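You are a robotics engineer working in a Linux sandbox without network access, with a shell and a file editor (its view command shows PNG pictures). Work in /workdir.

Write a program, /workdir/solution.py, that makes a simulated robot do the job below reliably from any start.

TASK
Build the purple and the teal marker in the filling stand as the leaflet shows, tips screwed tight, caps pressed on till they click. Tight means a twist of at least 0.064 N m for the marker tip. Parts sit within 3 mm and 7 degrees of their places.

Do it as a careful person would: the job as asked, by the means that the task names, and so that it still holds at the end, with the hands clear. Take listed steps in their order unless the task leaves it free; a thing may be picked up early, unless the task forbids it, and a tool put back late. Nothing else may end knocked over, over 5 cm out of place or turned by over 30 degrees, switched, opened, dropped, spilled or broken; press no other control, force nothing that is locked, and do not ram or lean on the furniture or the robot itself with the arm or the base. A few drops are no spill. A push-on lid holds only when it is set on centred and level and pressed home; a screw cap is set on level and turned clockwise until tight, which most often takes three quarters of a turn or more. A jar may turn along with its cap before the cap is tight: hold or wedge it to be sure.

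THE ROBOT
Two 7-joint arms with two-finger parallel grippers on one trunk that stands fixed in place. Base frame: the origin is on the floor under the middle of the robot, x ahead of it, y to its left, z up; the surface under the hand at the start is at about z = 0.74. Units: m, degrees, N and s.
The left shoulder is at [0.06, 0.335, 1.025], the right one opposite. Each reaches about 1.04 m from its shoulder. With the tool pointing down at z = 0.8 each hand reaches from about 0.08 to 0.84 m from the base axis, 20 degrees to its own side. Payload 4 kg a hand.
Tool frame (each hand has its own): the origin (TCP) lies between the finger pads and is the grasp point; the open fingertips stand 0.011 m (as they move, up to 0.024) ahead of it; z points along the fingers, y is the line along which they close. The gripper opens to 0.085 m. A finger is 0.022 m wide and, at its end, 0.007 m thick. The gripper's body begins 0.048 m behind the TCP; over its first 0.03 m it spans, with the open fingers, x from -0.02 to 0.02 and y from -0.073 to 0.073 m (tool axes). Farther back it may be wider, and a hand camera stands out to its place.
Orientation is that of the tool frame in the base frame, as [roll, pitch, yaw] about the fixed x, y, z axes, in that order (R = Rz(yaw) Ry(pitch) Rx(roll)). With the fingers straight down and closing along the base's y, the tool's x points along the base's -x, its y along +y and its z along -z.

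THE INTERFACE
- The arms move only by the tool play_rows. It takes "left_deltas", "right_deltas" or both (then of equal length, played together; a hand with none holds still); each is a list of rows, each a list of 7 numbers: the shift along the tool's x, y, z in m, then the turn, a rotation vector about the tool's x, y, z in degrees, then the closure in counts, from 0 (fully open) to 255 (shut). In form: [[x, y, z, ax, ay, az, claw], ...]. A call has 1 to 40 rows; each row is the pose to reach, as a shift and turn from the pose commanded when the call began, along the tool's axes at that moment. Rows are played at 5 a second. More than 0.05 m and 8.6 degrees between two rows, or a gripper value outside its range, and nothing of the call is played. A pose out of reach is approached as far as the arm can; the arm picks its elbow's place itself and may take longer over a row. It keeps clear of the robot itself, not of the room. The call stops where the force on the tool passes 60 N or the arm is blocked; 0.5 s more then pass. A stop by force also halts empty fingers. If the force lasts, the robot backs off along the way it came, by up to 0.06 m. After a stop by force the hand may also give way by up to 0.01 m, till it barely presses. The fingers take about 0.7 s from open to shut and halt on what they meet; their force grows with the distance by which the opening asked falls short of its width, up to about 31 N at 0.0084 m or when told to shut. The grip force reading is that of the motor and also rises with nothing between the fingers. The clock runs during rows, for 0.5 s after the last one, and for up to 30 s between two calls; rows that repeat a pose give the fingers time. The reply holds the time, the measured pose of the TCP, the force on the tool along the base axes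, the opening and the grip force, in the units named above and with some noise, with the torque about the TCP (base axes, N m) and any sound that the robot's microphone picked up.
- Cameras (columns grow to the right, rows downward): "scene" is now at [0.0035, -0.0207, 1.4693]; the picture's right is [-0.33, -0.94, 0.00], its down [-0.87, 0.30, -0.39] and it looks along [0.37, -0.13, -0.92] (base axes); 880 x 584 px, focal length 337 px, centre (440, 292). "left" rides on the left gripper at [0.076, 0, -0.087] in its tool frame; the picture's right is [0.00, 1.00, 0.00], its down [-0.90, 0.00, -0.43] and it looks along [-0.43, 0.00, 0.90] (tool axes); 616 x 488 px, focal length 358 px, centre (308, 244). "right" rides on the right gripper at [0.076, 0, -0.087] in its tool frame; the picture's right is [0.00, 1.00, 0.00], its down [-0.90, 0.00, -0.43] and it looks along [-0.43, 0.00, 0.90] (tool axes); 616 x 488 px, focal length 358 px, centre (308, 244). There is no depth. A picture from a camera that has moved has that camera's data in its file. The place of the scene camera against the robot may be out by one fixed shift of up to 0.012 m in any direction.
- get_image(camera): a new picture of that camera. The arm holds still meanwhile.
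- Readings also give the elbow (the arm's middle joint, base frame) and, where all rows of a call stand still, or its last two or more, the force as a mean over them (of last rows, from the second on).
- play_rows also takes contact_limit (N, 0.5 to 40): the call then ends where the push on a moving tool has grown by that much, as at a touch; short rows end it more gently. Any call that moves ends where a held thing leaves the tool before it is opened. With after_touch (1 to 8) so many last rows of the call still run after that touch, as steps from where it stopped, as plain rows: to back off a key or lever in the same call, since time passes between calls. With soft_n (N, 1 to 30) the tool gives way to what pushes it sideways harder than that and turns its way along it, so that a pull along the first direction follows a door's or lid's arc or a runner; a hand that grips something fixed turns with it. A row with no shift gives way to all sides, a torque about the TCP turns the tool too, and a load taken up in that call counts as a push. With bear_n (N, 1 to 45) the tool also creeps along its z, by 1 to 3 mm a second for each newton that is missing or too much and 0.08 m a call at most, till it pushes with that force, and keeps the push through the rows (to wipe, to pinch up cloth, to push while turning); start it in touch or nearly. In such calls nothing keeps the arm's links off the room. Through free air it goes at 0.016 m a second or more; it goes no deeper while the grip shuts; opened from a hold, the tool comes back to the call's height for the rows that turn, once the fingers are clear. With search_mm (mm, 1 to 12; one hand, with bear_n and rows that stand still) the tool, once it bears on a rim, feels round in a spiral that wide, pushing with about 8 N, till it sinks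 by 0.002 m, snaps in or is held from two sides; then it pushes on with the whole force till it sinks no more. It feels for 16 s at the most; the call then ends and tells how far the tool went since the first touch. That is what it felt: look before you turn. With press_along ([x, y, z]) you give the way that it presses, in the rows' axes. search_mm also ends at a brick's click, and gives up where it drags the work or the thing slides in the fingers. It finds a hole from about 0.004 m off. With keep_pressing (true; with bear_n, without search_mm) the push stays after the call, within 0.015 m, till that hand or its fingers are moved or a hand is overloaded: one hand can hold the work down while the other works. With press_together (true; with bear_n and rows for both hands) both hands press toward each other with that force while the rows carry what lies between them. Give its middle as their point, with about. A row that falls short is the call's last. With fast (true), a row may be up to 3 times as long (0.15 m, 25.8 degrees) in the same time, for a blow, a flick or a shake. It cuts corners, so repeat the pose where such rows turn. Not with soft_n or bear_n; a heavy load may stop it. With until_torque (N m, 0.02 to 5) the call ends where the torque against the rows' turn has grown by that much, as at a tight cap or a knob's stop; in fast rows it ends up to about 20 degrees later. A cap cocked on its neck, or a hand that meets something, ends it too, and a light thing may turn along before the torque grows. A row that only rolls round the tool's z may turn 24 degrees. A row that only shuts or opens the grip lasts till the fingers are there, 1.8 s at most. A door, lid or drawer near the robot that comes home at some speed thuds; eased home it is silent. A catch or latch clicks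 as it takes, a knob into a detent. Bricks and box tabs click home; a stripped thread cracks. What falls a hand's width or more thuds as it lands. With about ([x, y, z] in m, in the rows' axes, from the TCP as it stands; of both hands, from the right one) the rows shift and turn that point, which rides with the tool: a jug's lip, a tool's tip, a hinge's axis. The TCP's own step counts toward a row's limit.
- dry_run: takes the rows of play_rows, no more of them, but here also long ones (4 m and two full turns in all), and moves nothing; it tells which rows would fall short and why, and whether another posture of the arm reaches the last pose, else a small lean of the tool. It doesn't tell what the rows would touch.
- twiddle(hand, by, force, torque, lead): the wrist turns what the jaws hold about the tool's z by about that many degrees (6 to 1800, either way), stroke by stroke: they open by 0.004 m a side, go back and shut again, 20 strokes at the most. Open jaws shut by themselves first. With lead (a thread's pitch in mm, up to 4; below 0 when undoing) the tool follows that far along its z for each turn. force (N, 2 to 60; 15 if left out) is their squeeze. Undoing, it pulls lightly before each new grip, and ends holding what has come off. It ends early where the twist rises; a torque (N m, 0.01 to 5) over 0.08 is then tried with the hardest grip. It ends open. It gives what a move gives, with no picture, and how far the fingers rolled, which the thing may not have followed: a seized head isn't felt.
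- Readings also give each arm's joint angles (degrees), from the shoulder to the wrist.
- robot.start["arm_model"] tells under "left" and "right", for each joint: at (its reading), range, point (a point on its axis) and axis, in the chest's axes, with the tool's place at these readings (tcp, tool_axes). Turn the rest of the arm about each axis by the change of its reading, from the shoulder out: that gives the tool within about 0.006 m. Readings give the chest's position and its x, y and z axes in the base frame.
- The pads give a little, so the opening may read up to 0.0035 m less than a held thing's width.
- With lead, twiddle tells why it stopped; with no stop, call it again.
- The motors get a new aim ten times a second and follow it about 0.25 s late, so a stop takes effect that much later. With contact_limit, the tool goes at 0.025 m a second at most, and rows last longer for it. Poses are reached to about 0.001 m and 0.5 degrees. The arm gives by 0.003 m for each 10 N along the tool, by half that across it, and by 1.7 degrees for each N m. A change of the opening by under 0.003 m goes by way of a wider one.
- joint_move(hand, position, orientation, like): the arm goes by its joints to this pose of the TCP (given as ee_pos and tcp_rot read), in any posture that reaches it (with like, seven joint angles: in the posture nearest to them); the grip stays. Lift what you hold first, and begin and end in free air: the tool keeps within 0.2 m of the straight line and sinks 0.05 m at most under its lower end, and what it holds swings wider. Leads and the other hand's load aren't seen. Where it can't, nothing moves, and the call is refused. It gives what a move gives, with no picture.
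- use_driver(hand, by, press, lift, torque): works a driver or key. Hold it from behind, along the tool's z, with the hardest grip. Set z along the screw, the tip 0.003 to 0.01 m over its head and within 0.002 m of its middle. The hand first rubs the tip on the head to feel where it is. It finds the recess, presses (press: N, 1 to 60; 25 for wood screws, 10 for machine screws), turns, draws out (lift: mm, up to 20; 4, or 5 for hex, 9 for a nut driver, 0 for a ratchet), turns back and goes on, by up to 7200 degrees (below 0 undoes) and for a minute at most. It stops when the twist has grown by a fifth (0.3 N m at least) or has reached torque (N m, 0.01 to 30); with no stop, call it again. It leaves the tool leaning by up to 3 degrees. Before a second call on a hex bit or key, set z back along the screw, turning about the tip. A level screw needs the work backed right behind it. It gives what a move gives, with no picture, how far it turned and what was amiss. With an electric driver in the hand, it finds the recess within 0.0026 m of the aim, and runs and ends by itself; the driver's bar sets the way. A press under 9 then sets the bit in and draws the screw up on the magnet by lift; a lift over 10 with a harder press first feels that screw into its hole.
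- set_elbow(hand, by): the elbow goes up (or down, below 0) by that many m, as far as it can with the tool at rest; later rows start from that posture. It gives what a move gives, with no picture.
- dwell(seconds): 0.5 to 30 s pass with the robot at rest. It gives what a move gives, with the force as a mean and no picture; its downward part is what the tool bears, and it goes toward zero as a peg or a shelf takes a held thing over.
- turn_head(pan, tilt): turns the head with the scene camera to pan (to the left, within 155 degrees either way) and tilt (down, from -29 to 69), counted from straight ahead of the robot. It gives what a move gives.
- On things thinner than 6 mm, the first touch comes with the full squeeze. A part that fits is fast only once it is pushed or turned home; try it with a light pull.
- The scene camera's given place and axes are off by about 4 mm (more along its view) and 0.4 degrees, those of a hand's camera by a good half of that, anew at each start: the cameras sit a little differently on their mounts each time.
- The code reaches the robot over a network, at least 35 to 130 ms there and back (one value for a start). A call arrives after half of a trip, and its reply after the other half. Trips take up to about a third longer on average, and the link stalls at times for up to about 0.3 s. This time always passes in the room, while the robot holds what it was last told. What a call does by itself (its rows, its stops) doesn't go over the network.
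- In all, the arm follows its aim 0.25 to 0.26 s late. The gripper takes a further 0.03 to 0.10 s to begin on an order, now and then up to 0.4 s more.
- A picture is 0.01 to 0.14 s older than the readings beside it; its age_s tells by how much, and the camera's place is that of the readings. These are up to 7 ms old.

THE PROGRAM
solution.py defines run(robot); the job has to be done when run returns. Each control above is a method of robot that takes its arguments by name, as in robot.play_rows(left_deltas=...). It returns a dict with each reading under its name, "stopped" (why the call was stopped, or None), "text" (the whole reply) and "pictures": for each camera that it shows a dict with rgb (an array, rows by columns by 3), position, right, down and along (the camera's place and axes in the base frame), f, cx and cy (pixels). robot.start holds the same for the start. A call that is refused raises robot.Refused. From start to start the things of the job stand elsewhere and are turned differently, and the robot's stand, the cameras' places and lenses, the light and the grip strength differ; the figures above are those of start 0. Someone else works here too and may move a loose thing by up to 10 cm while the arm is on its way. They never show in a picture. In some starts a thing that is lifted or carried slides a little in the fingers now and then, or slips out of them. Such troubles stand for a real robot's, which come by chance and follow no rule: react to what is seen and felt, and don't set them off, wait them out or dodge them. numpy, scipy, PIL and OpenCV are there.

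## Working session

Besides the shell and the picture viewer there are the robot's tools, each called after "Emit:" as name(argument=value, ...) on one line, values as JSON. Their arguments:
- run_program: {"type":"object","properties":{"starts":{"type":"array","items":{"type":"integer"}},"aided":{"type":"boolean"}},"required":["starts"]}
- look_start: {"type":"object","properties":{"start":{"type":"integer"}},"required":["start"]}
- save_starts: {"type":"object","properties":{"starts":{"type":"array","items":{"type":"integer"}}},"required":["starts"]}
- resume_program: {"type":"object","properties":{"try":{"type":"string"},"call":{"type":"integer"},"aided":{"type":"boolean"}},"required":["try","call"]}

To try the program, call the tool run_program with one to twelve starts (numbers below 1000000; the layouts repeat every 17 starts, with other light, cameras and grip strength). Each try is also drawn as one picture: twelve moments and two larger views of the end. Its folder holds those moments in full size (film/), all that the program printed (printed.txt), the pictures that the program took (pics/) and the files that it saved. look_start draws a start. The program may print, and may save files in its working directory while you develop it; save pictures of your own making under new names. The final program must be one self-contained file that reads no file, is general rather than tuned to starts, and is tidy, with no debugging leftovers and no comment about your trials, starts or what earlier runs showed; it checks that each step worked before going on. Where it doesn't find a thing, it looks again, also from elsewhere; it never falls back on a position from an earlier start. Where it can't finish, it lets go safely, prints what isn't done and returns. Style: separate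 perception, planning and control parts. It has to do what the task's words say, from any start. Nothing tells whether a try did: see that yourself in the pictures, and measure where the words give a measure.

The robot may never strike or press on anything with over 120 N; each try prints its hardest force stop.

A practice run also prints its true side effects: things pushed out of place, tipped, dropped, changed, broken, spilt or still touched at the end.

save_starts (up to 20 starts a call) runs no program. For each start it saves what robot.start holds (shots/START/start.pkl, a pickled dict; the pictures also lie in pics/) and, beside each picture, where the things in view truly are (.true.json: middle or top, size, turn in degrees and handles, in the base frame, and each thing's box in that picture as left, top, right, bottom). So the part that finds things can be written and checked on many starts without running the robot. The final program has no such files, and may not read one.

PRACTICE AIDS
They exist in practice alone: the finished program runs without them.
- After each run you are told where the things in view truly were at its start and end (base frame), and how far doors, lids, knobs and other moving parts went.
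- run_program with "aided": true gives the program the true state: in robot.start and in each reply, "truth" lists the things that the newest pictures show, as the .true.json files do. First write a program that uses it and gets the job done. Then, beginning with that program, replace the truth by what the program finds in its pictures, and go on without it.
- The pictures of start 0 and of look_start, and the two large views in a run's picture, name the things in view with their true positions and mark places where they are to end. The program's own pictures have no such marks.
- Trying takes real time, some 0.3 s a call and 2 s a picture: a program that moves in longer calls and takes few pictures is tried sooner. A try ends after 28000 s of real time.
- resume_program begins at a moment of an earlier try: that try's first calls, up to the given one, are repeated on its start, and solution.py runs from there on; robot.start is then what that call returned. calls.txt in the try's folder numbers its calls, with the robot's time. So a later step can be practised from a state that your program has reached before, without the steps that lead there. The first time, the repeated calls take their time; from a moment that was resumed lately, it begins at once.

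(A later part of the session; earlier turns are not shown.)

```bash
cd /workdir && cat src/42_planning.py
```

```text
# ======================================================================================
# Planning: how a part is taken and where it is set
# ======================================================================================

LEANS = (0, 12, 24, 35, 45, 55, 70, 90, 110, 135, 180)    # of the tool against the part's axis
MAX_LEAN = 55              # with more, a part has to be laid down and taken anew
MAX_TAKING_TILT = 46
PLAY = 0.016               # how much wider than a part the fingers open
NARROW_PLAY = 0.007        # and where there is little room
FLOOR_GAP = 0.002          # between the fingertips and what a part lies on
APPROACH = 0.11            # how far over a part the hand stops to look
PUSH_GAP = 0.008           # how far behind a part the shut fingers come down
PUSH_LENGTHS = (0.02, 0.04, 0.06, 0.08)
HAND_CHANGE_COST = 1.5
STAGING_COST = 5.0         # of laying a part down on the way
DEAD_END = 30.0            # of leaving it where no hand can take it yet
UNSTEADY = 60.0            # of standing a cartridge on its end


@dataclass(frozen=True, eq=False)
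class Move:
    """A place where a hand takes, leaves or pushes a part."""
    cost: float = np.inf
    side: str = None
    tool: np.ndarray = None
    part: Part = None          # as it rests there
    spin: float = None         # about the marker's axis, if the part goes into the marker
    play: float = PLAY
    push: np.ndarray = None    # how far the shut fingers go on, if they push the part


def cheapest(moves):
    return min(moves, key=lambda move: move.cost, default=Move())


def grip(kind, lean, lying, offset=0.0):
    """The tool's pose in the frame of a part that it takes at a lean."""
    sine, cosine = np.sin(np.radians(lean)), np.cos(np.radians(lean))
    reach = fingertip_reach(kind.width)
    direct = abs(lean) <= MAX_LEAN
    along = (kind.front + reach * cosine + PAD_HALF_WIDTH * abs(sine) if direct
             else kind.waist + offset + 0.018 * cosine)
    across = (reach * abs(sine) / 2 if direct and not lying else
              reach * abs(sine) + PAD_HALF_WIDTH * abs(cosine) - kind.width / 2 + FLOOR_GAP)
    return shift(x=np.sign(lean) * across, z=along) @ turn(y=lean) @ POINTING_DOWN


def grips(kind, lying, direct):
    """The grips to choose from, each with a cost of its own."""
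    for lean in sorted({wrap(sign * lean) for lean in LEANS for sign in (1, -1)}, key=abs):
        if abs(lean) <= MAX_LEAN:
            end_on = kind is CARTRIDGE and 20 < lean < 50     # the camera could not tell its tilt
            yield grip(kind, lean, lying), 0.5 * (lying and lean < 0) + 3 * end_on
        elif not direct:
            for offset in (0.0, -0.022, 0.022, -0.036, 0.036) if lying and kind.length > 0.08 else (0.0,):
                yield grip(kind, lean, lying, offset), 40 * abs(offset)


def pushes(part):
    """Frames just behind a resting part, at its floor, whose x is a way to push it. A lying one is
    pushed on an end or broadside."""
    ways = [(part.middle(), angle) for angle in ((90, -90) if part.lying() else range(0, 360, 30))]
    if part.lying():
        ways += [(part.axis()[end], 180 * end + slant)
                 for end in (0, -1) for slant in (0, 5, -5, 18, -18, 40, -40)]
    for aim, angle in ways:
        frame = turn(z=heading(part.pose[:3, 2]) + angle)
        behind = ((part.corners() - aim) @ frame[:3, 0]).min() - PUSH_GAP
        yield placed(frame, [*aim[:2], part.corners()[:, 2].min()]) @ shift(x=behind)


def pushing_poses():
    """Poses of the shut hand in such a frame, each with a cost of its own."""
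    pads = box((-PAD_HALF_WIDTH, PAD_HALF_WIDTH), (-0.007, 0.007), (fingertip_reach(0.0),))
    leans = (0.0, 0.0), (0.45, 0.0), (0.9, 0.0), (0.0, 0.4), (0.0, -0.4)
    for yaw, lean, aside in itertools.product(range(0, 360, 90), leans, np.sin(np.linspace(-1.2, 1.2, 9))):
        tool = tool_pose(np.zeros(3), yaw, unit(np.array([*lean, -1.0])))
        x, y, z = transform(tool, pads).T
        position = -x.max(), aside * np.ptp(y) / 2 - y.mean(), FLOOR_GAP - z.min()
        yield placed(tool, position), 5 * np.hypot(*lean) + 3 * aside ** 2


def setting_pose(held, target, guard):
    """The tool pose that brings a held part to a target pose, or as near as the fingertips can
    while they stay over the guard height."""
    tool = target @ inverse(held.pose)
    lowest = transform(tool, fingertips(held.kind.width))[:, 2].min()
    return raised(tool, max(guard - lowest, 0.0))


def seating_pose(held, stand, spin):
    """The tool pose that sets a held part into its marker, and the part as it comes to rest."""
    kind = held.kind
    target = raised(stand.seat(*held.key).pose, kind.landing - kind.seat) @ turn(z=spin)
    return setting_pose(held, target, stand.pose[2, 3] + kind.guard), held.at(target)


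def free_spots(obstacles, count=2):
    """The roomiest spots of the table within easy reach."""
    room = obstacles.room
    spots = lattice((0.36, 0.56), (-0.26, 0.10), (obstacles.table,) * 2, 0.02)
    merits = np.minimum(room[cell_under(spots)], 0.11) - 0.05 * np.linalg.norm(
        spots[:, :2] - (0.46, -0.12), axis=1)
    for _ in range(count):
        best = spots[np.argmax(merits)]
        merits[np.linalg.norm(spots - best, axis=1) < 0.08] = -1
        if room[cell_under(best)] > 0.05:
            yield best


class Planner:
    """Plans the way of one part into its marker, by way of the table if no grip serves for both
    taking and setting it."""

    def __init__(self, scene, key, busy_side):
        self.scene, self.key, self.busy_side = scene, key, busy_side
        self.kind, self.colour = key
        things = scene.things(without=key)
        without_marker = [scene.stand.with_marker(self.colour, []), *things[1:]]
        level = scene.loose[key].corners()[:, 2].min() - scene.table if key in scene.loose else 0.0
        self.obstacles = {side: Obstacles(scene, things, side, level * (level > 0.015)) for side in SIDE_SIGN}
        self.seat_obstacles = {side: Obstacles(scene, without_marker, side) for side in SIDE_SIGN}
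        self.points = {play: hand_points(self.kind.width + play) for play in (PLAY, NARROW_PLAY)}
        self.onward_costs = {}

    def cost(self, side, tool, obstacles, points=None, rise=APPROACH):
        """What it costs a hand to come down to a pose and to leave it again."""
        strain = max(Posture.at(side, pose).cost() for pose in (tool, raised(tool, rise)))
        if strain >= BLOCKED:
            return strain
        return strain + obstacles[side].cost(tool, self.points[PLAY] if points is None else points)

    def seating(self, side, held):
        """The best way to set a held part into its marker."""
        def move(spin):
            tool, part = seating_pose(held, self.scene.stand, spin)
            if tool_tilt(tool) > MAX_LEAN + 12:
                return Move()
            rise = max(self.kind.mouth - self.kind.landing + 0.035, 0.06)
            return Move(self.cost(side, tool, self.seat_obstacles, rise=rise), side, tool, part, spin)

        return cheapest(map(move, self.kind.spins))

    def rests(self):
        """Ways to leave the part on the table."""
        for spot in free_spots(self.obstacles["right"]):
            yield Part(*self.key, shift(*spot))
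            for way in range(0, 360, 45):
                part = lying_part(*self.key, spot[2], way)
                yield part.at(shift(*(spot - part.middle())[:2]) @ part.pose)

    @cached_property
    def stages(self):
        """The ways to leave the part on the table, with the cost of going on from there."""
        upright_cost = UNSTEADY * (self.kind is CARTRIDGE)
        return [(part, self.best_grip(part, direct=True).cost + (1.0 if part.lying() else upright_cost))
                for part in self.rests()]

    def laying(self, side, held, stages):
        """The best way to set a held part on the table."""
        def moves():
            for part, cost in stages:
                for spin in (0, 180) if part.lying() else self.kind.spins:
                    target = part.pose @ turn(z=spin)
                    tool = setting_pose(held, target, self.scene.table + FLOOR_GAP / 2)
                    fall = (tool @ held.pose - target)[2, 3]
                    if tool_tilt(tool) < MAX_LEAN + 12 and fall < 0.02 and cost < BLOCKED:
                        yield Move(cost + 500 * fall + self.cost(side, tool, self.obstacles),
                                   side, tool, held.at(target))

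        return cheapest(moves())

    def onward(self, side, held, direct=False):
        """The best thing to do with a held part."""
        move = self.seating(side, held)
        if direct or move.cost < STAGING_COST:
            return move
        return cheapest([move, self.laying(
            side, held, [(part, cost + STAGING_COST) for part, cost in self.stages])])

    def taking(self, part):
        """The best way to take a resting part."""
        move = self.best_grip(part, direct=True)
        return move if move.cost < STAGING_COST else self.best_grip(part, direct=False)

    def best_grip(self, part, direct):
        best, lying = Move(), part.lying()
        for side, (hold, own_cost), spin, play in itertools.product(
                SIDE_SIGN, grips(self.kind, lying, direct), (0, 180) if lying else self.kind.spins,
                (PLAY, NARROW_PLAY)):
            resting = part.at(part.pose @ turn(z=spin))
            tool = resting.pose @ hold
            cost = (own_cost + HAND_CHANGE_COST * (side != self.busy_side) + 2.5 * (play != PLAY)
                    + (tool_tilt(tool) / 40) ** 2)
            if tool_tilt(tool) > MAX_TAKING_TILT or cost >= best.cost:
                continue
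            cost += self.cost(side, tool, self.obstacles, self.points[play])
            if cost < min(best.cost, BLOCKED):
                case = (side, hold.tobytes(), direct)
                if case not in self.onward_costs:
                    self.onward_costs[case] = self.onward(side, part.at(inverse(hold)), direct).cost
                best = cheapest([best, Move(cost + self.onward_costs[case], side, tool, resting,
                                            play=play)])
        return best

    def pushing(self, part):
        """The best way to push a part that is hemmed in to where a hand can take it."""
        return cheapest(move for frame in pushes(part) for move in self.pushes_along(frame, part))

    def pushes_along(self, frame, part):
        """The best push of each length along the x of a frame, as far as there is room."""
        def room(length):
            return self.obstacles["right"].room[cell_under(part.axis() + length * way)]

        def outcome(length):
            taking = self.taking(part.at(shift(*length * way) @ part.pose))
            return min(taking.cost, DEAD_END) + 400 * np.mean(np.maximum(0.03 - room(length), 0))

        def go_on(distance, obstacles):
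            for index in np.flatnonzero(costs < BLOCKED):
                side, tool = moves[index].side, shift(*distance * way) @ moves[index].tool
                costs[index] = max(costs[index], self.cost(side, tool, obstacles, points))

        way, points = frame[:3, 0], hand_points(0.0)
        moves = [Move(cost + HAND_CHANGE_COST * (side != self.busy_side), side, frame @ pose, part)
                 for side in SIDE_SIGN for pose, cost in pushing_poses()]
        costs = np.zeros(len(moves))
        go_on(0.0, self.all_obstacles)
        narrowest = min(room(0).min(), self.kind.width / 2) - 0.003
        for length in PUSH_LENGTHS:
            travel = PUSH_GAP + length
            go_on(travel - 0.01, self.obstacles)
            go_on(travel, self.obstacles)
            if costs.min() >= BLOCKED or room(length).min() < narrowest:
                return
            move = cheapest(replace(move, cost=move.cost + cost) for move, cost in zip(moves, costs))
            yield replace(move, cost=move.cost + 30 * length + outcome(length), push=travel * way)

    @cached_property
    def all_obstacles(self):
        """The obstacles with the part itself among them."""
        return {side: Obstacles(self.scene, self.scene.things(), side, obstacles.level)
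                for side, obstacles in self.obstacles.items()}

    def freeing(self, part):
        """The best way to free a part that is hemmed in: to push it, or to take a neighbour away."""
        def taking_away(other):
            move = Planner(self.scene, other.key, self.busy_side).taking(other)
            rest = {key: loose for key, loose in self.scene.loose.items() if key != other.key}
            after = Planner(replace(self.scene, loose=rest), self.key, self.busy_side)
            return replace(move, cost=move.cost + STAGING_COST
                           + min(after.taking(part).cost, after.pushing(part).cost))

        neighbours = [other for key, other in self.scene.loose.items() if key != self.key
                      and not other.doubtful and np.linalg.norm(other.middle() - part.middle()) < 0.08]
        return cheapest([self.pushing(part), *map(taking_away, neighbours)])

    def from_above(self, part, hold, turning=False):
        """The best upright tool pose on a part in its marker; a turning hand needs room all round."""
        def moves():
            for side in SIDE_SIGN:
                tools = [part.pose @ turn(z=spin) @ hold for spin in ANY_SPIN]
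                room = max(self.seat_obstacles[side].cost(tool, self.points[PLAY]) for tool in tools)
                for tool in tools:
                    yield Move(self.cost(side, tool, self.seat_obstacles, rise=0.04) + turning * room
                               + HAND_CHANGE_COST * (side != self.busy_side)
                               + abs(Posture.at(side, tool).roll) / 300, side, tool, part)

        return cheapest(moves())
```

```bash
cd /workdir && cat src/60_job.py
```

```text
# ======================================================================================
# Control: the job
# ======================================================================================

MAX_TROUBLES = 5           # in one go at one part
MAX_STEPS = 24
HEIGHT_TOLERANCE = 0.002


class Job:
    def __init__(self, robot):
        self.robot = robot
        self.arms = {side: Arm(robot, side) for side in SIDE_SIGN}
        self.arm = self.arms["left"]
        self.scene = Scene(NOMINAL_TABLE, np.full(GRID, 0.15, np.float32), None, {})
        self.surveyed = False      # whether the scene can be trusted
        self.watchful = True       # whether any change in view calls for a new survey
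        self.bad_grip = False      # whether the part had better be laid or pushed elsewhere first
        self.fast = set()          # the tips that went tight and the caps that were pressed home
        self.finished = set()

    # ---- moving about ----

    def obstacles(self):
        return Obstacles(self.scene, self.scene.things(), self.arm.side)

    def travel(self, goal, slack=0.02):
        arm = self.arm
        poses = route(arm.side, arm.pose, arm.roll, goal, arm.points(), self.obstacles())
        if poses is None:
            raise Trouble(f"the {arm.side} arm has no way there")
        arm.keep_elbow_up()
        arm.follow(poses, slack)

    def look_from(self, pose):
        arm = self.arm
        if not arm.load:
            arm.set_opening(FULL_OPENING)
        self.travel(self.obstacles().above(arm.side, pose, arm.points()), slack=0.07)
        return arm.look()

    def use(self, side):
        """Parks the one hand to work with the other."""
        if side != self.arm.side:
            self.travel(parking_pose(self.arm.side))
            self.arm = self.arms[side]
        if self.scene.stand and not self.arm.camera.calibrated:
            self.calibrate_camera([])
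        return self.arm

    # ---- looking ----

    def look_down(self, spots):
        side = self.arm.side
        return [self.look_from(camera_over(side, (x, y), SIDE_SIGN[side] * yaw, self.scene.table))
                for x, y, yaw in spots]

    def calibrate_camera(self, views):
        scene, arm = self.scene, self.arm
        views = views + [self.look_from(camera_toward(arm.side, scene.stand.middle(), *place))
                         for place in CALIBRATION_VIEWS]
        known_height = any(other.camera.calibrated for other in self.arms.values())
        stand = calibrate(arm.camera, scene.stand, views, scene.loose.values(), known_height)
        if not arm.camera.calibrated:
            raise Trouble("the stand is not where it was")
        scene.stand, scene.table = stand, stand.pose[2, 3] - STAND_SIZE[2]

    def survey(self, needed):
        """Finds the stand, the loose parts and the clutter. Looks further if it misses the stand
        or the needed part."""
        scene, arm = self.scene, self.arm
        views, stand, earlier = [], None, scene.clutter if scene.stand else TALL
        for spots in (SURVEY_SPOTS, FURTHER_SPOTS):
            views += self.look_down(spots)
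            stand = find_stand(views, scene.table, scene.stand.built if scene.stand else ())
            if stand is None:
                continue
            scene.stand, scene.loose = stand, {}
            if not arm.camera.calibrated:
                scene.clutter = map_clutter(views, scene.table, scene.things(), earlier)
                self.calibrate_camera(views)
            wanted = [key for key in itertools.product(BUILD_ORDER, COLOURS) if not self.knows(key)]
            scene.loose = find_parts(wanted, views, scene.stand)
            if needed in wanted and needed not in scene.loose:
                scene.stand = find_on_marker(needed, views, scene) or scene.stand
            scene.clutter = map_clutter(views, scene.table, scene.things(), earlier)
            if not self.knows(needed):
                views += self.search(needed, views)
                scene.clutter = map_clutter(views, scene.table, scene.things(), earlier)
            if self.knows(needed):
                break
        if stand is None:
            raise Trouble("the stand is not to be seen")
        if not (self.knows(needed) or needed in scene.loose):
            raise Trouble("it is not to be seen")
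        self.surveyed = True

    def search(self, key, views):
        """Looks all round at the places where a fallen part may be. Returns the new views."""
        scene, close = self.scene, []
        known = scene.things(without=key)
        guess = [scene.loose[key].middle()] if key in scene.loose else []
        for spot in [*guess, *stray_spots(key[1], views, scene.table, scene.things())]:
            around = []
            for place in CLOSE_VIEWS:
                with suppress(Trouble):
                    around.append(self.look_from(camera_toward(self.arm.side, spot, *place)))
            close += around
            part = find_stray(key, around, scene.table, known)
            if part:
                scene.loose[key] = part
                break
        return close

    def watch(self, view, near):
        """Checks that the things are still where they were. One doubt for each part is followed up."""
        if self.watchful and scene_changed(self.scene, view, near):
            self.watchful = False
            raise Trouble("something has been moved")

    def check_load(self, view):
        """Sees how the part sits in the fingers. Returns whether it has slid by much."""
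        held = track_held(view)
        if held is None:
            raise BadGrip("it is not to be seen in the fingers")
        distance, angle = gap(self.arm.load.pose, held.pose)
        self.arm.load = view.load = held
        return distance > 0.004 or angle > 4

    def lookout(self, tool, colour):
        """A pose near the given one from which the hand and its load leave a marker in view."""
        arm, obstacles, points = self.arm, self.obstacles(), self.arm.points()

        def merit(pose):
            distance, angle = gap(tool, pose)
            seen = visibility(arm.preview(pose), self.scene.stand, colour)
            return min(seen, 300) - 1000 * distance - 2 * angle

        steps = [(turn(z=way) @ shift(x=distance))[:3, 3]
                 for distance in (0.04, 0.08) for way in range(0, 360, 45)]
        others = [obstacles.above(arm.side, shift(*step) @ pose, points)
                  for pose in (tool, tool_pose(tool[:3, 3], tool_yaw(tool))) for step in steps]
        return max([tool, *(pose for pose in others if Posture.at(arm.side, pose).cost() < BLOCKED
                            and not obstacles.cost(pose, points))], key=merit)

    def check_marker(self, colour, views):
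        stand, fit = fit_marker(self.scene.stand, colour, views, self.scene.loose.values())
        if fit.good():
            self.scene.stand = stand
        elif fit.expected.sum() > 40:
            raise Trouble("the stand is not where it was")

    def inspect(self, key):
        """Looks at the top part of a marker from two sides. Returns how far it stands over its seat."""
        (kind, colour), scene, arm = key, self.scene, self.arm
        top = scene.stand.marker(colour)[-1]
        rolls = (45, -45) if arm.roll > 0 else (-45, 45)
        views = [self.look_from(camera_toward(arm.side, top.middle(), roll, 0.20)) for roll in rolls]
        stand = measure_top(scene.stand, colour, views, scene.loose.values())
        if stand is None:
            if not any(is_missing(scene.stand.with_marker(colour, []), colour, view, ()) for view in views):
                scene.stand = scene.stand.with_marker(colour, scene.stand.marker(colour)[:-1])
            raise Trouble("it is not on its marker")
        scene.stand = stand
        return stand.height_of(stand.marker(colour)[-1]) - kind.seat

    # ---- taking and setting ----

    def approach(self, move, opening):
        """Brings the fingers down at a resting part, looking on the way. Returns the part."""
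        arm, scene, part = self.use(move.side), self.scene, move.part
        hold = inverse(part.pose) @ move.tool
        views = []

        def look_again(view):
            if is_hidden(part, view, scene):
                return part
            views.append(view)
            found = track_resting(part, views, scene.things(without=part.key))
            if found is None:
                raise Trouble("it is not where it was")
            scene.loose[part.key] = found
            return found

        arm.set_opening(opening)
        self.travel(raised(move.tool, APPROACH))
        overview = arm.look()
        part = look_again(overview)
        self.watch(overview, part.middle())
        lowest = transform(part.pose @ hold, fingertips(arm.opening))[:, 2].min()
        clear = max(part.corners()[:, 2].max() + 0.012, scene.stand.pose[2, 3] + 0.003)
        hover = min(clear - lowest, APPROACH)
        arm.follow([raised(part.pose @ hold, hover)])
        part = look_again(arm.look())
        arm.settle(raised(part.pose @ hold, hover), tolerance=move.play / 7)
        if arm.creep(raised(part.pose @ hold, 0.002), step=0.005)["stopped"]:
            raise BadGrip("the fingers met something on the way down")
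        part = look_again(arm.look())
        arm.settle(part.pose @ hold, tolerance=0.0008)
        self.bad_grip = False
        return part

    def take(self, move):
        part = self.approach(move, move.part.kind.width + move.play)
        self.arm.grasp(part)
        del self.scene.loose[part.key]
        self.arm.rise(0.04)

    def push(self, move):
        """Pushes a part that is hemmed in toward the open, with the shut fingers."""
        self.approach(move, 0.0)
        arm, self.surveyed = self.arm, False
        arm.creep(shift(*move.push) @ arm.pose, step=0.004)
        arm.creep(shift(*-0.004 * unit(move.push)) @ arm.pose)
        arm.rise(0.07)

    def lay(self, move):
        """Sets the held part on the table, to take it with another grip."""
        arm, scene = self.arm, self.scene
        self.travel(raised(move.tool, APPROACH))
        view = arm.look()
        with suppress(BadGrip):
            if self.check_load(view):
                return
        self.watch(view, move.part.middle())
        tool = setting_pose(arm.load, move.part.pose, scene.table + FLOOR_GAP / 2)
        arm.follow([raised(tool, 0.02)])
        arm.creep(tool, step=0.002)
        if arm.pose[2, 3] > tool[2, 3] + 0.012:
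            raise Trouble("it met something on the way down")
        arm.release(move.part.kind)
        scene.loose[move.part.key] = move.part
        arm.rise(0.06)

    def put_aside(self):
        """Leaves the held part on a free spot of the table, for later or for good."""
        arm = self.arm
        planner = Planner(self.scene, arm.load.key, arm.side)
        stages = [(part, min(cost, DEAD_END)) for part, cost in planner.stages]
        move = planner.laying(arm.side, arm.load, stages)
        if move.cost >= BLOCKED:
            raise Trouble("there is no room to lay it down")
        self.lay(move)

    def seat(self, move):
        """Sets the held part into its marker."""
        arm, scene = self.arm, self.scene
        kind, colour = move.part.key

        def over(height):
            """The tool pose with the part's foot at a height over the stand's top."""
            part = seating_pose(arm.load, scene.stand, move.spin)[1]
            return raised(part.pose @ inverse(arm.load.pose), height - kind.landing)

        def has_slid():
            views.append(arm.look())
            slid = self.check_load(views[-1])
            self.check_marker(colour, views)
            self.watch(views[-1], move.part.middle())
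            return slid

        views = []
        top = max(corners[:, 2].max() for corners in
                  scene.stand.with_marker(other_colour(colour), []).solids()) - scene.stand.pose[2, 3]
        self.travel(self.lookout(over(top + 0.03), colour))
        if has_slid():
            return
        if gap(arm.pose, over(top + 0.03))[0] > 0.02:
            self.travel(over(top + 0.02))
        arm.settle(over(top + 0.01), tolerance=0.001)
        if has_slid():
            return
        arm.settle(over(kind.mouth + 0.003))
        snaps = arm.snaps
        self.insert(seating_pose(arm.load, scene.stand, move.spin)[0], kind)
        if kind is CAP and arm.snaps > snaps:
            self.fast.add(move.part.key)
        arm.release(kind)
        part = seating_pose(move.part.at(np.eye(4)), scene.stand, move.spin)[1]
        scene.stand = scene.stand.with_marker(colour, [*scene.stand.marker(colour), part])
        arm.rise(0.06)

    def insert(self, goal, kind):
        """Lowers the held part to the goal. If it stands on the rim, it feels for the way in."""
        arm = self.arm

        def outside():
            return arm.pose[2, 3] - goal[2, 3] > (kind.mouth - kind.landing) / 2

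        arm.creep(goal, step=0.0025, limit=FIRM_TOUCH)
        if outside():
            arm.bear_down(6, search_mm=4)
        if outside():
            arm.creep(raised(arm.pose, goal[2, 3] - arm.pose[2, 3]), step=0.0025, limit=FIRM_TOUCH)
        if outside():
            raise BadGrip("it does not go in")
        if kind is CAP:
            arm.bear_down(SNAP_FORCE)

    # ---- fastening ----

    def screw(self, key, planner):
        """Screws a tip that has been set on until it is tight."""
        scene, colour = self.scene, key[1]
        hold = grip(TIP, 0, False)
        move = planner.from_above(scene.stand.marker(colour)[-1], hold, turning=True)
        arm = self.come_over(move, TIP.width + 0.010, 0.05)
        tip = scene.stand.marker(colour)[-1]
        tool = placed(move.tool, (tip.pose @ hold)[:3, 3])
        arm.settle(raised(tool, 0.028), tolerance=0.0015)
        if arm.creep(tool, step=0.005)["stopped"]:
            raise Trouble("the fingers met something on the way down")
        arm.settle(tool)
        left = 360 * ((scene.stand.height_of(tip) - TIP.seat) / THREAD_PITCH + 1)
        while left > 30 and key not in self.fast:
            snug, rolled = arm.twiddle(left)
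            left -= max(rolled, 90)
            if snug and arm.tighten(TIP):
                self.fast.add(key)
        arm.rise(0.06)

    def press(self, key, planner):
        """Presses a part home with the shut fingers."""
        (kind, colour), scene = key, self.scene
        hold = shift(z=kind.length + fingertip_reach(0.0)) @ POINTING_DOWN
        move = planner.from_above(scene.stand.marker(colour)[-1], hold)
        arm = self.come_over(move, 0.0, 0.04)
        tool = placed(move.tool, (scene.stand.seat(*key).pose @ hold)[:3, 3])
        arm.settle(raised(tool, move.tool[2, 3] - tool[2, 3] + 0.006))
        arm.creep(tool)
        if kind is CAP:
            arm.bear_down(18)
            self.fast.add(key)
        arm.rise(0.05)

    def come_over(self, move, opening, height):
        """Brings an empty hand over a marker and sees exactly where that stands."""
        if move.cost >= BLOCKED:
            raise Trouble("no hand can get at it from above")
        arm = self.use(move.side)
        arm.set_opening(opening)
        self.travel(drawn_in(arm.side, raised(move.tool, height)))
        self.check_marker(move.part.colour, [arm.look()])
        return arm

    # ---- the job ----

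    def advance(self, key):
        """Does the next step for one part."""
        if not (self.surveyed and self.knows(key) or self.arm.load and self.bad_grip):
            self.survey(key)
        kind, arm = key[0], self.arm
        if arm.load and arm.load.key != key:
            return self.put_aside()
        planner = Planner(self.scene, key, arm.side)
        if any(part.key == key for part in self.scene.stand.built):
            if kind is TIP and key not in self.fast:
                self.screw(key, planner)
            if self.inspect(key) < HEIGHT_TOLERANCE and (key in self.fast or kind in (BARREL, CARTRIDGE)):
                self.finished.add(key)
            elif kind is TIP:
                self.fast.discard(key)
            else:
                self.press(key, Planner(self.scene, key, self.arm.side))
            return
        part = self.scene.loose.get(key)
        move = planner.onward(arm.side, arm.load) if arm.load else planner.taking(part)
        if self.bad_grip or move.cost >= BLOCKED:
            remedy = planner.laying(arm.side, arm.load, planner.stages) if arm.load else planner.freeing(part)
            move = cheapest([remedy, replace(move, cost=move.cost + BLOCKED / 2)])
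        if move.cost >= BLOCKED:
            raise Trouble("there is no room for the hand")
        if arm.load:
            (self.lay if move.spin is None else self.seat)(move)
        else:
            (self.take if move.push is None else self.push)(move)

    def knows(self, key):
        parts = [*self.scene.loose.values(), *self.scene.stand.built, self.arm.load]
        return any(part and part.key == key and not part.doubtful for part in parts)

    def back_off(self):
        """Gets the hand clear after some trouble."""
        arm = self.arm
        with suppress(Trouble, self.robot.Refused):
            if not arm.load and arm.opening > 0.003:
                arm.set_opening(min(arm.opening + 0.012, FULL_OPENING))
                arm.play([arm.pose] * 2)
            arm.rise(0.07)

    def fit_part(self, key):
        troubles = 0
        self.watchful, self.bad_grip = True, False
        for _ in range(MAX_STEPS):
            try:
                self.advance(key)
            except (Trouble, self.robot.Refused) as trouble:
                print(f"{key[1]} {key[0].name}: {trouble}")
                troubles += 1
                self.bad_grip = isinstance(trouble, BadGrip) or self.bad_grip and bool(self.arm.load)
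                self.surveyed = False
                self.back_off()
            if key in self.finished or troubles >= MAX_TROUBLES:
                break
        for _ in range(3):
            with suppress(Trouble, self.robot.Refused):
                if self.arm.load:
                    self.put_aside()

    def difficulty(self, key):
        part = self.scene.loose.get(key)
        return Planner(self.scene, key, self.arm.side).taking(part).cost if part else BLOCKED

    def build(self):
        """Takes the leaflet's steps in order. In each, the part that is easier to get at comes
        first, and one that would not be fitted gets a second go after the other."""
        with suppress(Trouble, self.robot.Refused):
            self.use("right")
            self.survey((BARREL, COLOURS[0]))
        colours = COLOURS
        for kind in BUILD_ORDER:
            for key in 2 * sorted(((kind, colour) for colour in colours), key=self.difficulty):
                if key not in self.finished:
                    self.fit_part(key)
            colours = [colour for colour in colours if (kind, colour) in self.finished]
        with suppress(Trouble, self.robot.Refused):
            self.travel(parking_pose(self.arm.side))


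def run(robot):
    job = Job(robot)
    job.build()
    missing = [f"{colour} {kind.name}" for kind in BUILD_ORDER for colour in COLOURS
               if (kind, colour) not in job.finished]
    print(f"Not done: {', '.join(missing)}." if missing else "Both markers are built.")
```

```bash
cd /workdir && cat src/41_paths.py && cat src/50_arm.py
```

```text
# ======================================================================================
# Planning: what the arms reach, and their ways from pose to pose
# ======================================================================================

SIDE_SIGN = {"left": 1.0, "right": -1.0}
UPPER_ARM, FOREARM = 0.4208, 0.3143
MAX_STRETCH = 0.715
BLOCKED = 100.0            # the cost of what can't be done
MARGINS = ((0.002, BLOCKED), (0.005, 6.0), (0.009, 2.0), (0.014, 0.7))    # and of coming so close


def other_side(side):
    return "left" if side == "right" else "right"


def parking_spot(side):
    return 0.28, SIDE_SIGN[side] * 0.34


def shoulder(side):
    return np.array([0.06, SIDE_SIGN[side] * 0.335, 1.025])


def wrist(tool):
    return tool[:3, 3] - WRIST_BEHIND_TCP * tool[:3, 2]


def top_elbow(side, tool):
    """Where the elbow is when it stands as high as it can."""
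    reach = wrist(tool) - shoulder(side)
    stretch, way = np.linalg.norm(reach), unit(reach)
    along = min((UPPER_ARM ** 2 - FOREARM ** 2 + stretch ** 2) / (2 * stretch), UPPER_ARM - 1e-4)
    return shoulder(side) + along * way + np.sqrt(UPPER_ARM ** 2 - along ** 2) * unit(UP - way * way[2])


def elbow_sticks_out(side, tool, elbow):
    """Whether an elbow stands out into the room, and farther than it has to."""
    sign = SIDE_SIGN[side]
    return sign * (elbow - shoulder(side))[1] > 0.04 and sign * (elbow - top_elbow(side, tool))[1] > 0.05


class Linkage:
    """The joints of an arm, after the robot's own model of it."""

    def __init__(self, model, chest):
        self.angles, self.axes = np.array(model["at"]), np.array(model["axis"])
        self.points = np.add(model["point"], chest)
        self.tool = shift(*np.add(model["tcp"], chest))
        self.tool[:3, :3] = np.transpose(model["tool_axes"])

    def at(self, angles):
        """The pose of the tool, a point on each joint's axis, and those axes."""
        motion, points, axes = np.eye(4), [], []
        for point, axis, change in zip(self.points, self.axes, angles - self.angles):
            points.append(transform(motion, point))
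            axes.append(motion[:3, :3] @ axis)
            motion = motion @ shift(*point) @ turn(*axis * change) @ shift(*-point)
        return motion @ self.tool, np.array(points), np.array(axes)

    def elbows(self, angles, poses):
        """Where the elbow wanders as the tool goes through poses with the least motion of the joints."""
        for pose in poses:
            for _ in range(3):
                tool, points, axes = self.at(angles)
                jacobian = np.hstack([np.cross(axes, tool[:3, 3] - points), axes]).T
                error = np.r_[(pose - tool)[:3, 3], np.radians(turn_vector(pose @ inverse(tool)))]
                angles = angles + np.degrees(
                    jacobian.T @ np.linalg.solve(jacobian @ jacobian.T + 0.0004 * np.eye(6), error))
            yield points[3]


@dataclass
class Posture:
    """How an arm stands at a tool pose when its elbow is up."""
    stretch: float     # from shoulder to wrist
    twist: float       # of the forearm
    bend: float        # of the wrist
    roll: float        # of the hand
    room: float        # between the forearm's ends and the mast of the head or the parked hand
    flare: float       # how far those ends stand out sideways beyond the shoulder
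    lead: float        # how far the wrist is from standing right over the shoulder

    @classmethod
    def at(cls, side, tool):
        reach, elbow = wrist(tool) - shoulder(side), top_elbow(side, tool) - shoulder(side)
        forearm, pointing = unit(reach - elbow), tool[:3, 2]
        hinge = unit(cross(forearm, pointing))
        return cls(np.linalg.norm(reach), angle_about(forearm, unit(cross(elbow, forearm)), hinge),
                   np.degrees(np.arccos(np.clip(forearm @ pointing, -1.0, 1.0))),
                   angle_about(-pointing, hinge, -tool[:3, 1]),
                   min(np.linalg.norm((shoulder(side) + end)[:2] - post) for end in (elbow, reach)
                       for post in ((0.0, 0.0), parking_spot(other_side(side)))),
                   max(SIDE_SIGN[side] * end[1] for end in (elbow, reach)), np.linalg.norm(reach[:2]))

    def cost(self):
        """Zero for an easy posture, about one near a limit."""
        shares = np.array([(self.stretch - 0.67) / (MAX_STRETCH - 0.67), (0.36 - self.stretch) / 0.06,
                           (abs(self.twist) - 60) / 55, (40 - self.bend) / 18, (self.bend - 94) / 18,
                           (abs(self.roll) - 100) / 50, (0.22 - self.room) / 0.06,
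                           (self.flare - 0.03) / 0.045, (0.25 - self.lead) / 0.06])
        return BLOCKED if shares.max() > 1 else np.maximum(shares, 0).sum()


def drawn_in(side, tool):
    """The pose, moved level toward the shoulder as far as it takes to be in reach."""
    def fits(pose):
        posture = Posture.at(side, pose)
        return posture.stretch <= MAX_STRETCH + 0.005 and posture.bend <= 114

    inward = unit((shoulder(side) - wrist(tool)) * [1, 1, 0])
    for distance in np.arange(0.0, 0.25, 0.005):
        pose = shift(*inward * distance) @ tool
        if fits(pose):
            break
    return pose


def tool_pose(position, yaw, pointing=-UP):
    """The tool pointing a given way. At yaw 0 the camera is on the robot's side of the hand."""
    return placed(swing(-UP, pointing) @ turn(z=yaw) @ POINTING_DOWN, position)


def tool_yaw(tool):
    return heading((swing(tool[:3, 2], -UP) @ tool)[:3, 0] * -1)


def tool_tilt(tool):
    return np.degrees(np.arccos(np.clip(-tool[2, 2], -1.0, 1.0)))


def parking_pose(side):
    return tool_pose([*parking_spot(side), 1.06], 180)


class Obstacles:
    """What one hand has to keep clear of: the table, the things on it and the parked other hand.
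    The level is the height over the table of the surface that it takes a part from."""

    def __init__(self, scene, things, side, level=0.0):
        self.table, self.level = scene.table, level
        heights = scene.clutter.copy()
        parked = transform(parking_pose(other_side(side)), lathe((0.11, -0.5), (0.11, 0.0)))
        solids = [corners for thing in things for corners in thing.solids()]
        for corners in [*solids, parked]:
            under = footprint(corners)
            heights[under] = np.maximum(heights[under], corners[:, 2].max() - scene.table)
        if level:
            heights[(level - 0.001 < heights) & (heights < level + 0.009)] = level - 0.001
        self.floor = max([scene.table + 0.09] + [corners[:, 2].max() for corners in solids]) + 0.02
        widened = [cv2.dilate(heights, disc(round(margin / CELL))) for margin, _ in MARGINS]
        self.maps = [np.where(wide > 0, wide + 0.4 * margin, 0.0)
                     for wide, (margin, _) in zip(widened, MARGINS)]

    @cached_property
    def room(self):
        """How far each cell lies from anything that stands higher than the level."""
        return cv2.distanceTransform((self.maps[0] <= self.level).view(np.uint8), cv2.DIST_L2, 5) * CELL

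    def cost(self, tool, points):
        """How close the points (tool frame) come to anything. Only the pads may skim the table."""
        spots = transform(tool, points)
        heights, under = spots[:, 2] - self.table, cell_under(spots)
        body = heights[points[:, 2] < -0.02].min()
        return max([cost * np.any(heights < tops[under]) for tops, (_, cost) in zip(self.maps, MARGINS)]
                   + [cost * (body < margin + 0.004) for margin, cost in MARGINS])

    def above(self, side, tool, points):
        """The pose, raised as far as it takes to be over everything."""
        lowest = transform(tool, points)[:, 2].min()
        for height in max(self.floor - lowest, 0.0) + np.arange(0.0, 0.13, 0.03):
            pose = drawn_in(side, raised(tool, height))
            if not self.cost(pose, points):
                break
        return pose


def straight(start, goal, step=0.03, angle=8.0):
    """Evenly spaced poses after the start, up to the goal."""
    distance, rotation = gap(start, goal)
    count = int(max(np.ceil(distance / step), np.ceil(rotation / angle), 1))
    return [blend(start, goal, (i + 1) / count) for i in range(count)]


def sweep(side, start, goal, points, floor, yaw_change, upright, inward):
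    """Poses from over the start to over the goal that keep the points (tool frame) over the floor
    height. On the way the tool may stand more upright and swerve inward, toward the shoulder."""
    count = int(max(np.linalg.norm(goal[:2, 3] - start[:2, 3]) / 0.04, abs(yaw_change) / 7,
                    (tool_tilt(start) + tool_tilt(goal)) / 8)) + 1
    poses = []
    for share in np.linspace(0, 1, count + 1):
        midway = np.sqrt(4 * share * (1 - share))
        position = (1 - share) * start[:3, 3] + share * goal[:3, 3]
        position += inward * midway * unit((shoulder(side) - position) * [1, 1, 0])
        pointing = unit((1 - share) * start[:3, 2] + share * goal[:3, 2] - upright * midway ** 2 * UP)
        poses.append(tool_pose(position, tool_yaw(start) + share * yaw_change, pointing))
    height = floor - min((points @ pose[2, :3]).min() for pose in poses)
    return [drawn_in(side, raised(pose, max(height - pose[2, 3], 0.0))) for pose in poses]


def wrist_follows(side, poses, roll):
    """Whether the arm can go through the poses, beginning with the hand at this roll."""
    postures = [Posture.at(side, pose) for pose in poses]
    rolls = np.unwrap([posture.roll for posture in postures], period=360)
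    rolls += 360 * np.round((roll - rolls[0]) / 360)
    return (abs(rolls[-1]) < 175 and np.abs(rolls).max() < max(175, abs(rolls[0]) + 5)
            and all(posture.bend > 12 and abs(posture.twist) < 140 and posture.stretch > 0.27
                    and posture.room > 0.12 and posture.flare < 0.08 and posture.lead > 0.16
                    for posture in postures[1:]))


def route(side, start, roll, goal, points, obstacles):
    """The clearest way up from the start, over everything, and down to the goal. None if the arm
    has no way there."""
    short = wrap(tool_yaw(goal) - tool_yaw(start))
    best, least = None, np.inf
    for extra, inward, upright, yaw_change in itertools.product(
            (0.0, 0.06), (0.0, 0.08), (0.0, 1.0), (short, short - np.copysign(360, short))):
        poses = sweep(side, start, goal, points, obstacles.floor + extra, yaw_change, upright, inward)
        if wrist_follows(side, poses, roll):
            costs = [obstacles.cost(pose, points) for pose in poses]
            if sum(costs) < least:
                best, least = [*poses, goal], sum(costs)
            if not any(costs[1:-1]):
                break
    return best


def first_possible(side, poses):
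    return min(poses, key=lambda tool: Posture.at(side, tool).cost() >= BLOCKED)


def camera_over(side, spot, yaw, table):
    """The tool pose, at about this yaw, from which its camera looks straight down on a spot."""
    def pose(change):
        tool = turn(z=yaw + change) @ swing(transform(POINTING_DOWN, CAMERA_AXIS), -UP) @ POINTING_DOWN
        return drawn_in(side, placed(tool, [*spot, table + 0.40] - transform(tool, CAMERA_IN_TOOL)))

    return first_possible(side, map(pose, (0, -30, 30, -60, 60, -90, 90)))


def camera_toward(side, point, roll, distance, lean=(0.0, 0.0)):
    """The tool pose, at about this roll, from which its camera looks at a point. The lean makes
    the tool point away from the shoulder and to the left of that."""
    def pose(share, ahead, outward):
        way = [lean[0] + ahead, share * lean[1] + SIDE_SIGN[side] * outward, -1.0]
        tool = tool_pose(np.zeros(3), away - 180 + roll, unit(transform(turn(z=away), way)))
        in_tool = CAMERA_IN_TOOL + distance * CAMERA_AXIS
        return drawn_in(side, placed(tool, point - transform(tool, in_tool)))

    away = heading(point - shoulder(side))
    return first_possible(side, itertools.starmap(pose, itertools.product(
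        (1.0, 0.5, 0.0), (0.0, 0.25, -0.25), (0.0, 0.25))))


# Where the camera looks down on the table: x, y and the yaw of the left hand (the right mirrors it).
SURVEY_SPOTS = ((0.45, -0.10, 90), (0.58, 0.14, 90), (0.62, 0.06, 180),
                (0.62, -0.24, 180), (0.47, -0.22, 180), (0.42, 0.08, 180))
FURTHER_SPOTS = ((0.36, 0.14, 120), (0.36, -0.05, 150), (0.36, -0.27, 240),
                 (0.60, -0.32, 210), (0.70, -0.08, 150), (0.62, 0.18, 150))
# From where it looks at a fallen part: roll, distance and lean.
CLOSE_VIEWS = ((-135, 0.22, (0.25, 0.25)), (-45, 0.22, (-0.2, 0.25)),
               (45, 0.22, (-0.2, -0.25)), (135, 0.22, (0.25, -0.25)))
# From where it looks at the stand to learn how it sits on its mount: roll, distance and lean.
CALIBRATION_VIEWS = ((-100, 0.25, (0.1, -0.6)), (-35, 0.25, (0.1, 0.6)),
                     (35, 0.25, (0.1, -0.6)), (100, 0.25, (0.1, 0.6)))


# ======================================================================================
# Control: one arm
# ======================================================================================

TOUCH = 4.0                # N: the push at which a gentle move ends
FIRM_TOUCH = 10.0          # N: enough for a chamfer to guide a part in
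SNAP_FORCE = 12.0          # N
SCREWING_GRIP = 10.0       # N: the pads slip on a tight tip before the stand turns along
SNUG_TORQUE = 0.08         # N m: where the quick turns end
TIGHT_TORQUE = 0.13        # N m: where the last slow one does, at twice what the tip needs
LAST_TURN = 30             # degrees, at the most


class Trouble(Exception):
    """A step did not go as planned."""


class BadGrip(Trouble):
    """The grip on a part has failed to serve, or the fingers did not get to it."""


class Arm:
    """Moves one hand to poses in the base frame and takes its pictures."""

    def __init__(self, robot, side):
        self.robot, self.side = robot, side
        self.claw = 0.0
        self.load = None       # the part between the fingers, with its pose in the tool frame
        self.snaps = 0         # how often something has been heard to snap home
        self.read(robot.start)
        self.camera = Camera(robot.start["pictures"][side], self.pose)
        self.linkage = Linkage(robot.start["arm_model"][side], robot.start["chest position"])

    def read(self, reply):
        self.pose = shift(*reply[f"{self.side}_ee_pos"])
        self.pose[:3, :3] = Rotation.from_euler(
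            "xyz", reply[f"{self.side}_tcp_rot"], degrees=True).as_matrix()
        self.opening = reply[f"{self.side}_opening"]
        self.elbow = np.array(reply[f"{self.side}_elbow"])
        self.joints = np.array(reply[f"{self.side}_joint angles"])
        self.roll = -SIDE_SIGN[self.side] * self.joints[6]
        self.snaps += "snap" in str(reply.get("heard"))
        return reply

    def look(self):
        picture = self.robot.get_image(camera=self.side)["pictures"][self.side]
        return View(picture, self.camera, self.pose, self.opening, self.load)

    def preview(self, tool):
        """A view that only tells what would be hidden at a tool pose."""
        return View(self.robot.start["pictures"][self.side], self.camera, tool, self.opening, self.load)

    def points(self):
        """Points all over the hand and its load, in the tool frame."""
        points = hand_points(max(self.opening, FULL_OPENING * (1 - self.claw / 255)))
        return np.vstack([points, self.load.corners()]) if self.load else points

    def holds(self, kind):
        return -0.0045 < self.opening - kind.width < 0.003

    def play(self, poses, **options):
        """Plays one call from the measured pose, and sees whether the load is still there."""
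        steps = [inverse(self.pose) @ pose for pose in poses]
        rows = [[*step[:3, 3].tolist(), *turn_vector(step).tolist(), self.claw] for step in steps]
        reply = self.read(self.robot.play_rows(**{f"{self.side}_deltas": rows}, **options))
        if self.load and (reply["stopped"] or not self.holds(self.load.kind)):
            self.read(self.robot.dwell(seconds=0.5))
            if not self.holds(self.load.kind):
                self.load = None
                raise Trouble("it slipped out of the fingers")
        return reply

    def keep_elbow_up(self):
        """The elbow wanders as the hand turns; it must not swing out into the room."""
        astray = self.elbow - top_elbow(self.side, self.pose)
        if np.linalg.norm(astray) > (0.05 if SIDE_SIGN[self.side] * astray[1] > 0 else 0.10):
            self.read(self.robot.set_elbow(hand=self.side, by=float(max(-astray[2], 0.0) + 0.01)))

    def next_leg(self, poses):
        """How many of the poses to play before the elbow is seen to again."""
        for count, (pose, elbow) in enumerate(zip(poses[:39], self.linkage.elbows(self.joints, poses))):
            if np.any(np.greater(gap(self.pose, pose), (0.2, 55))):
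                return count
            if elbow_sticks_out(self.side, pose, elbow):
                break
        return count + 1

    def follow(self, poses, slack=0.02):
        """Goes through the poses in free air, with pauses for the elbow.
        It may fall short of the last one by the slack."""
        dense, last = [], self.pose
        for pose in poses:
            dense += straight(last, pose, 0.04, 7.5)
            last = pose
        while dense:
            dense[:1] = straight(self.pose, dense[0], 0.045, 8.2)
            count = self.next_leg(dense)
            leg, dense = dense[:count], dense[count:]
            reply = self.play(leg if dense else leg + leg[-1:])
            distance, angle = gap(self.pose, leg[-1])
            if reply["stopped"] or max(distance, angle / 300) > (0.02 if dense else slack):
                raise Trouble(f"the {self.side} arm stopped short ({reply['stopped']})")
            if dense or len(leg) > 3:
                self.keep_elbow_up()

    def settle(self, goal, tolerance=0.0005):
        """Goes to a pose nearby as exactly as the joints allow."""
        for _ in range(4):
            distance, angle = gap(self.pose, goal)
            if distance < tolerance and angle < 0.6:
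                break
            self.follow([goal])

    def creep(self, goal, step=0.003, limit=TOUCH):
        """Goes slowly toward a pose until it touches something. Returns the reply."""
        poses = straight(self.pose, goal, max(step, gap(self.pose, goal)[0] / 38))
        return self.play([*poses, goal], contact_limit=limit)

    def rise(self, height):
        """Goes straight up, slowly at first."""
        start = straight(self.pose, raised(self.pose, min(height, 0.03)), 0.006)
        self.follow([*start, drawn_in(self.side, raised(self.pose, height))])

    def bear_down(self, force, **options):
        """Pushes straight down on what the load touches. Returns the reply."""
        down = (-UP @ self.pose[:3, :3]).tolist()
        return self.play([self.pose] * 8, bear_n=force, press_along=down, **options)

    def set_opening(self, opening):
        """Sets the opening for the next move."""
        self.claw = float(np.clip(255 * (1 - opening / FULL_OPENING), 0, 255))

    def grasp(self, part):
        self.set_opening(0.0)
        self.play([self.pose] * 3)
        if not self.holds(part.kind):
            raise Trouble("the fingers did not close on it")
        self.load = between_pads(part.at(inverse(self.pose) @ part.pose))

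    def release(self, kind):
        self.load = None
        self.set_opening(kind.width + PLAY - 0.002)
        self.play([self.pose] * 3)

    def twiddle(self, angle):
        """Screws in what stands between the fingers. Returns whether the twist rose, and the turn."""
        reply = self.read(self.robot.twiddle(hand=self.side, by=float(angle), force=SCREWING_GRIP,
                                             torque=SNUG_TORQUE, lead=1000 * THREAD_PITCH))
        self.set_opening(self.opening)
        return bool(reply["stopped"]), abs(reply["fingers rolled"])

    def tighten(self, kind):
        """Gives what stands between the fingers a last turn, so slowly that the stand stays put.
        Returns whether it went tight."""
        self.settle(self.pose @ turn(z=-LAST_TURN / 2))
        self.set_opening(0.0)
        self.play([self.pose] * 3)
        if not self.holds(kind):
            raise Trouble("the fingers did not close on it")
        reply = self.play([self.pose @ turn(z=angle + 1) for angle in range(LAST_TURN)],
                          until_torque=TIGHT_TORQUE)
        self.release(kind)
        return "torque grew" in (reply["stopped"] or "")
```

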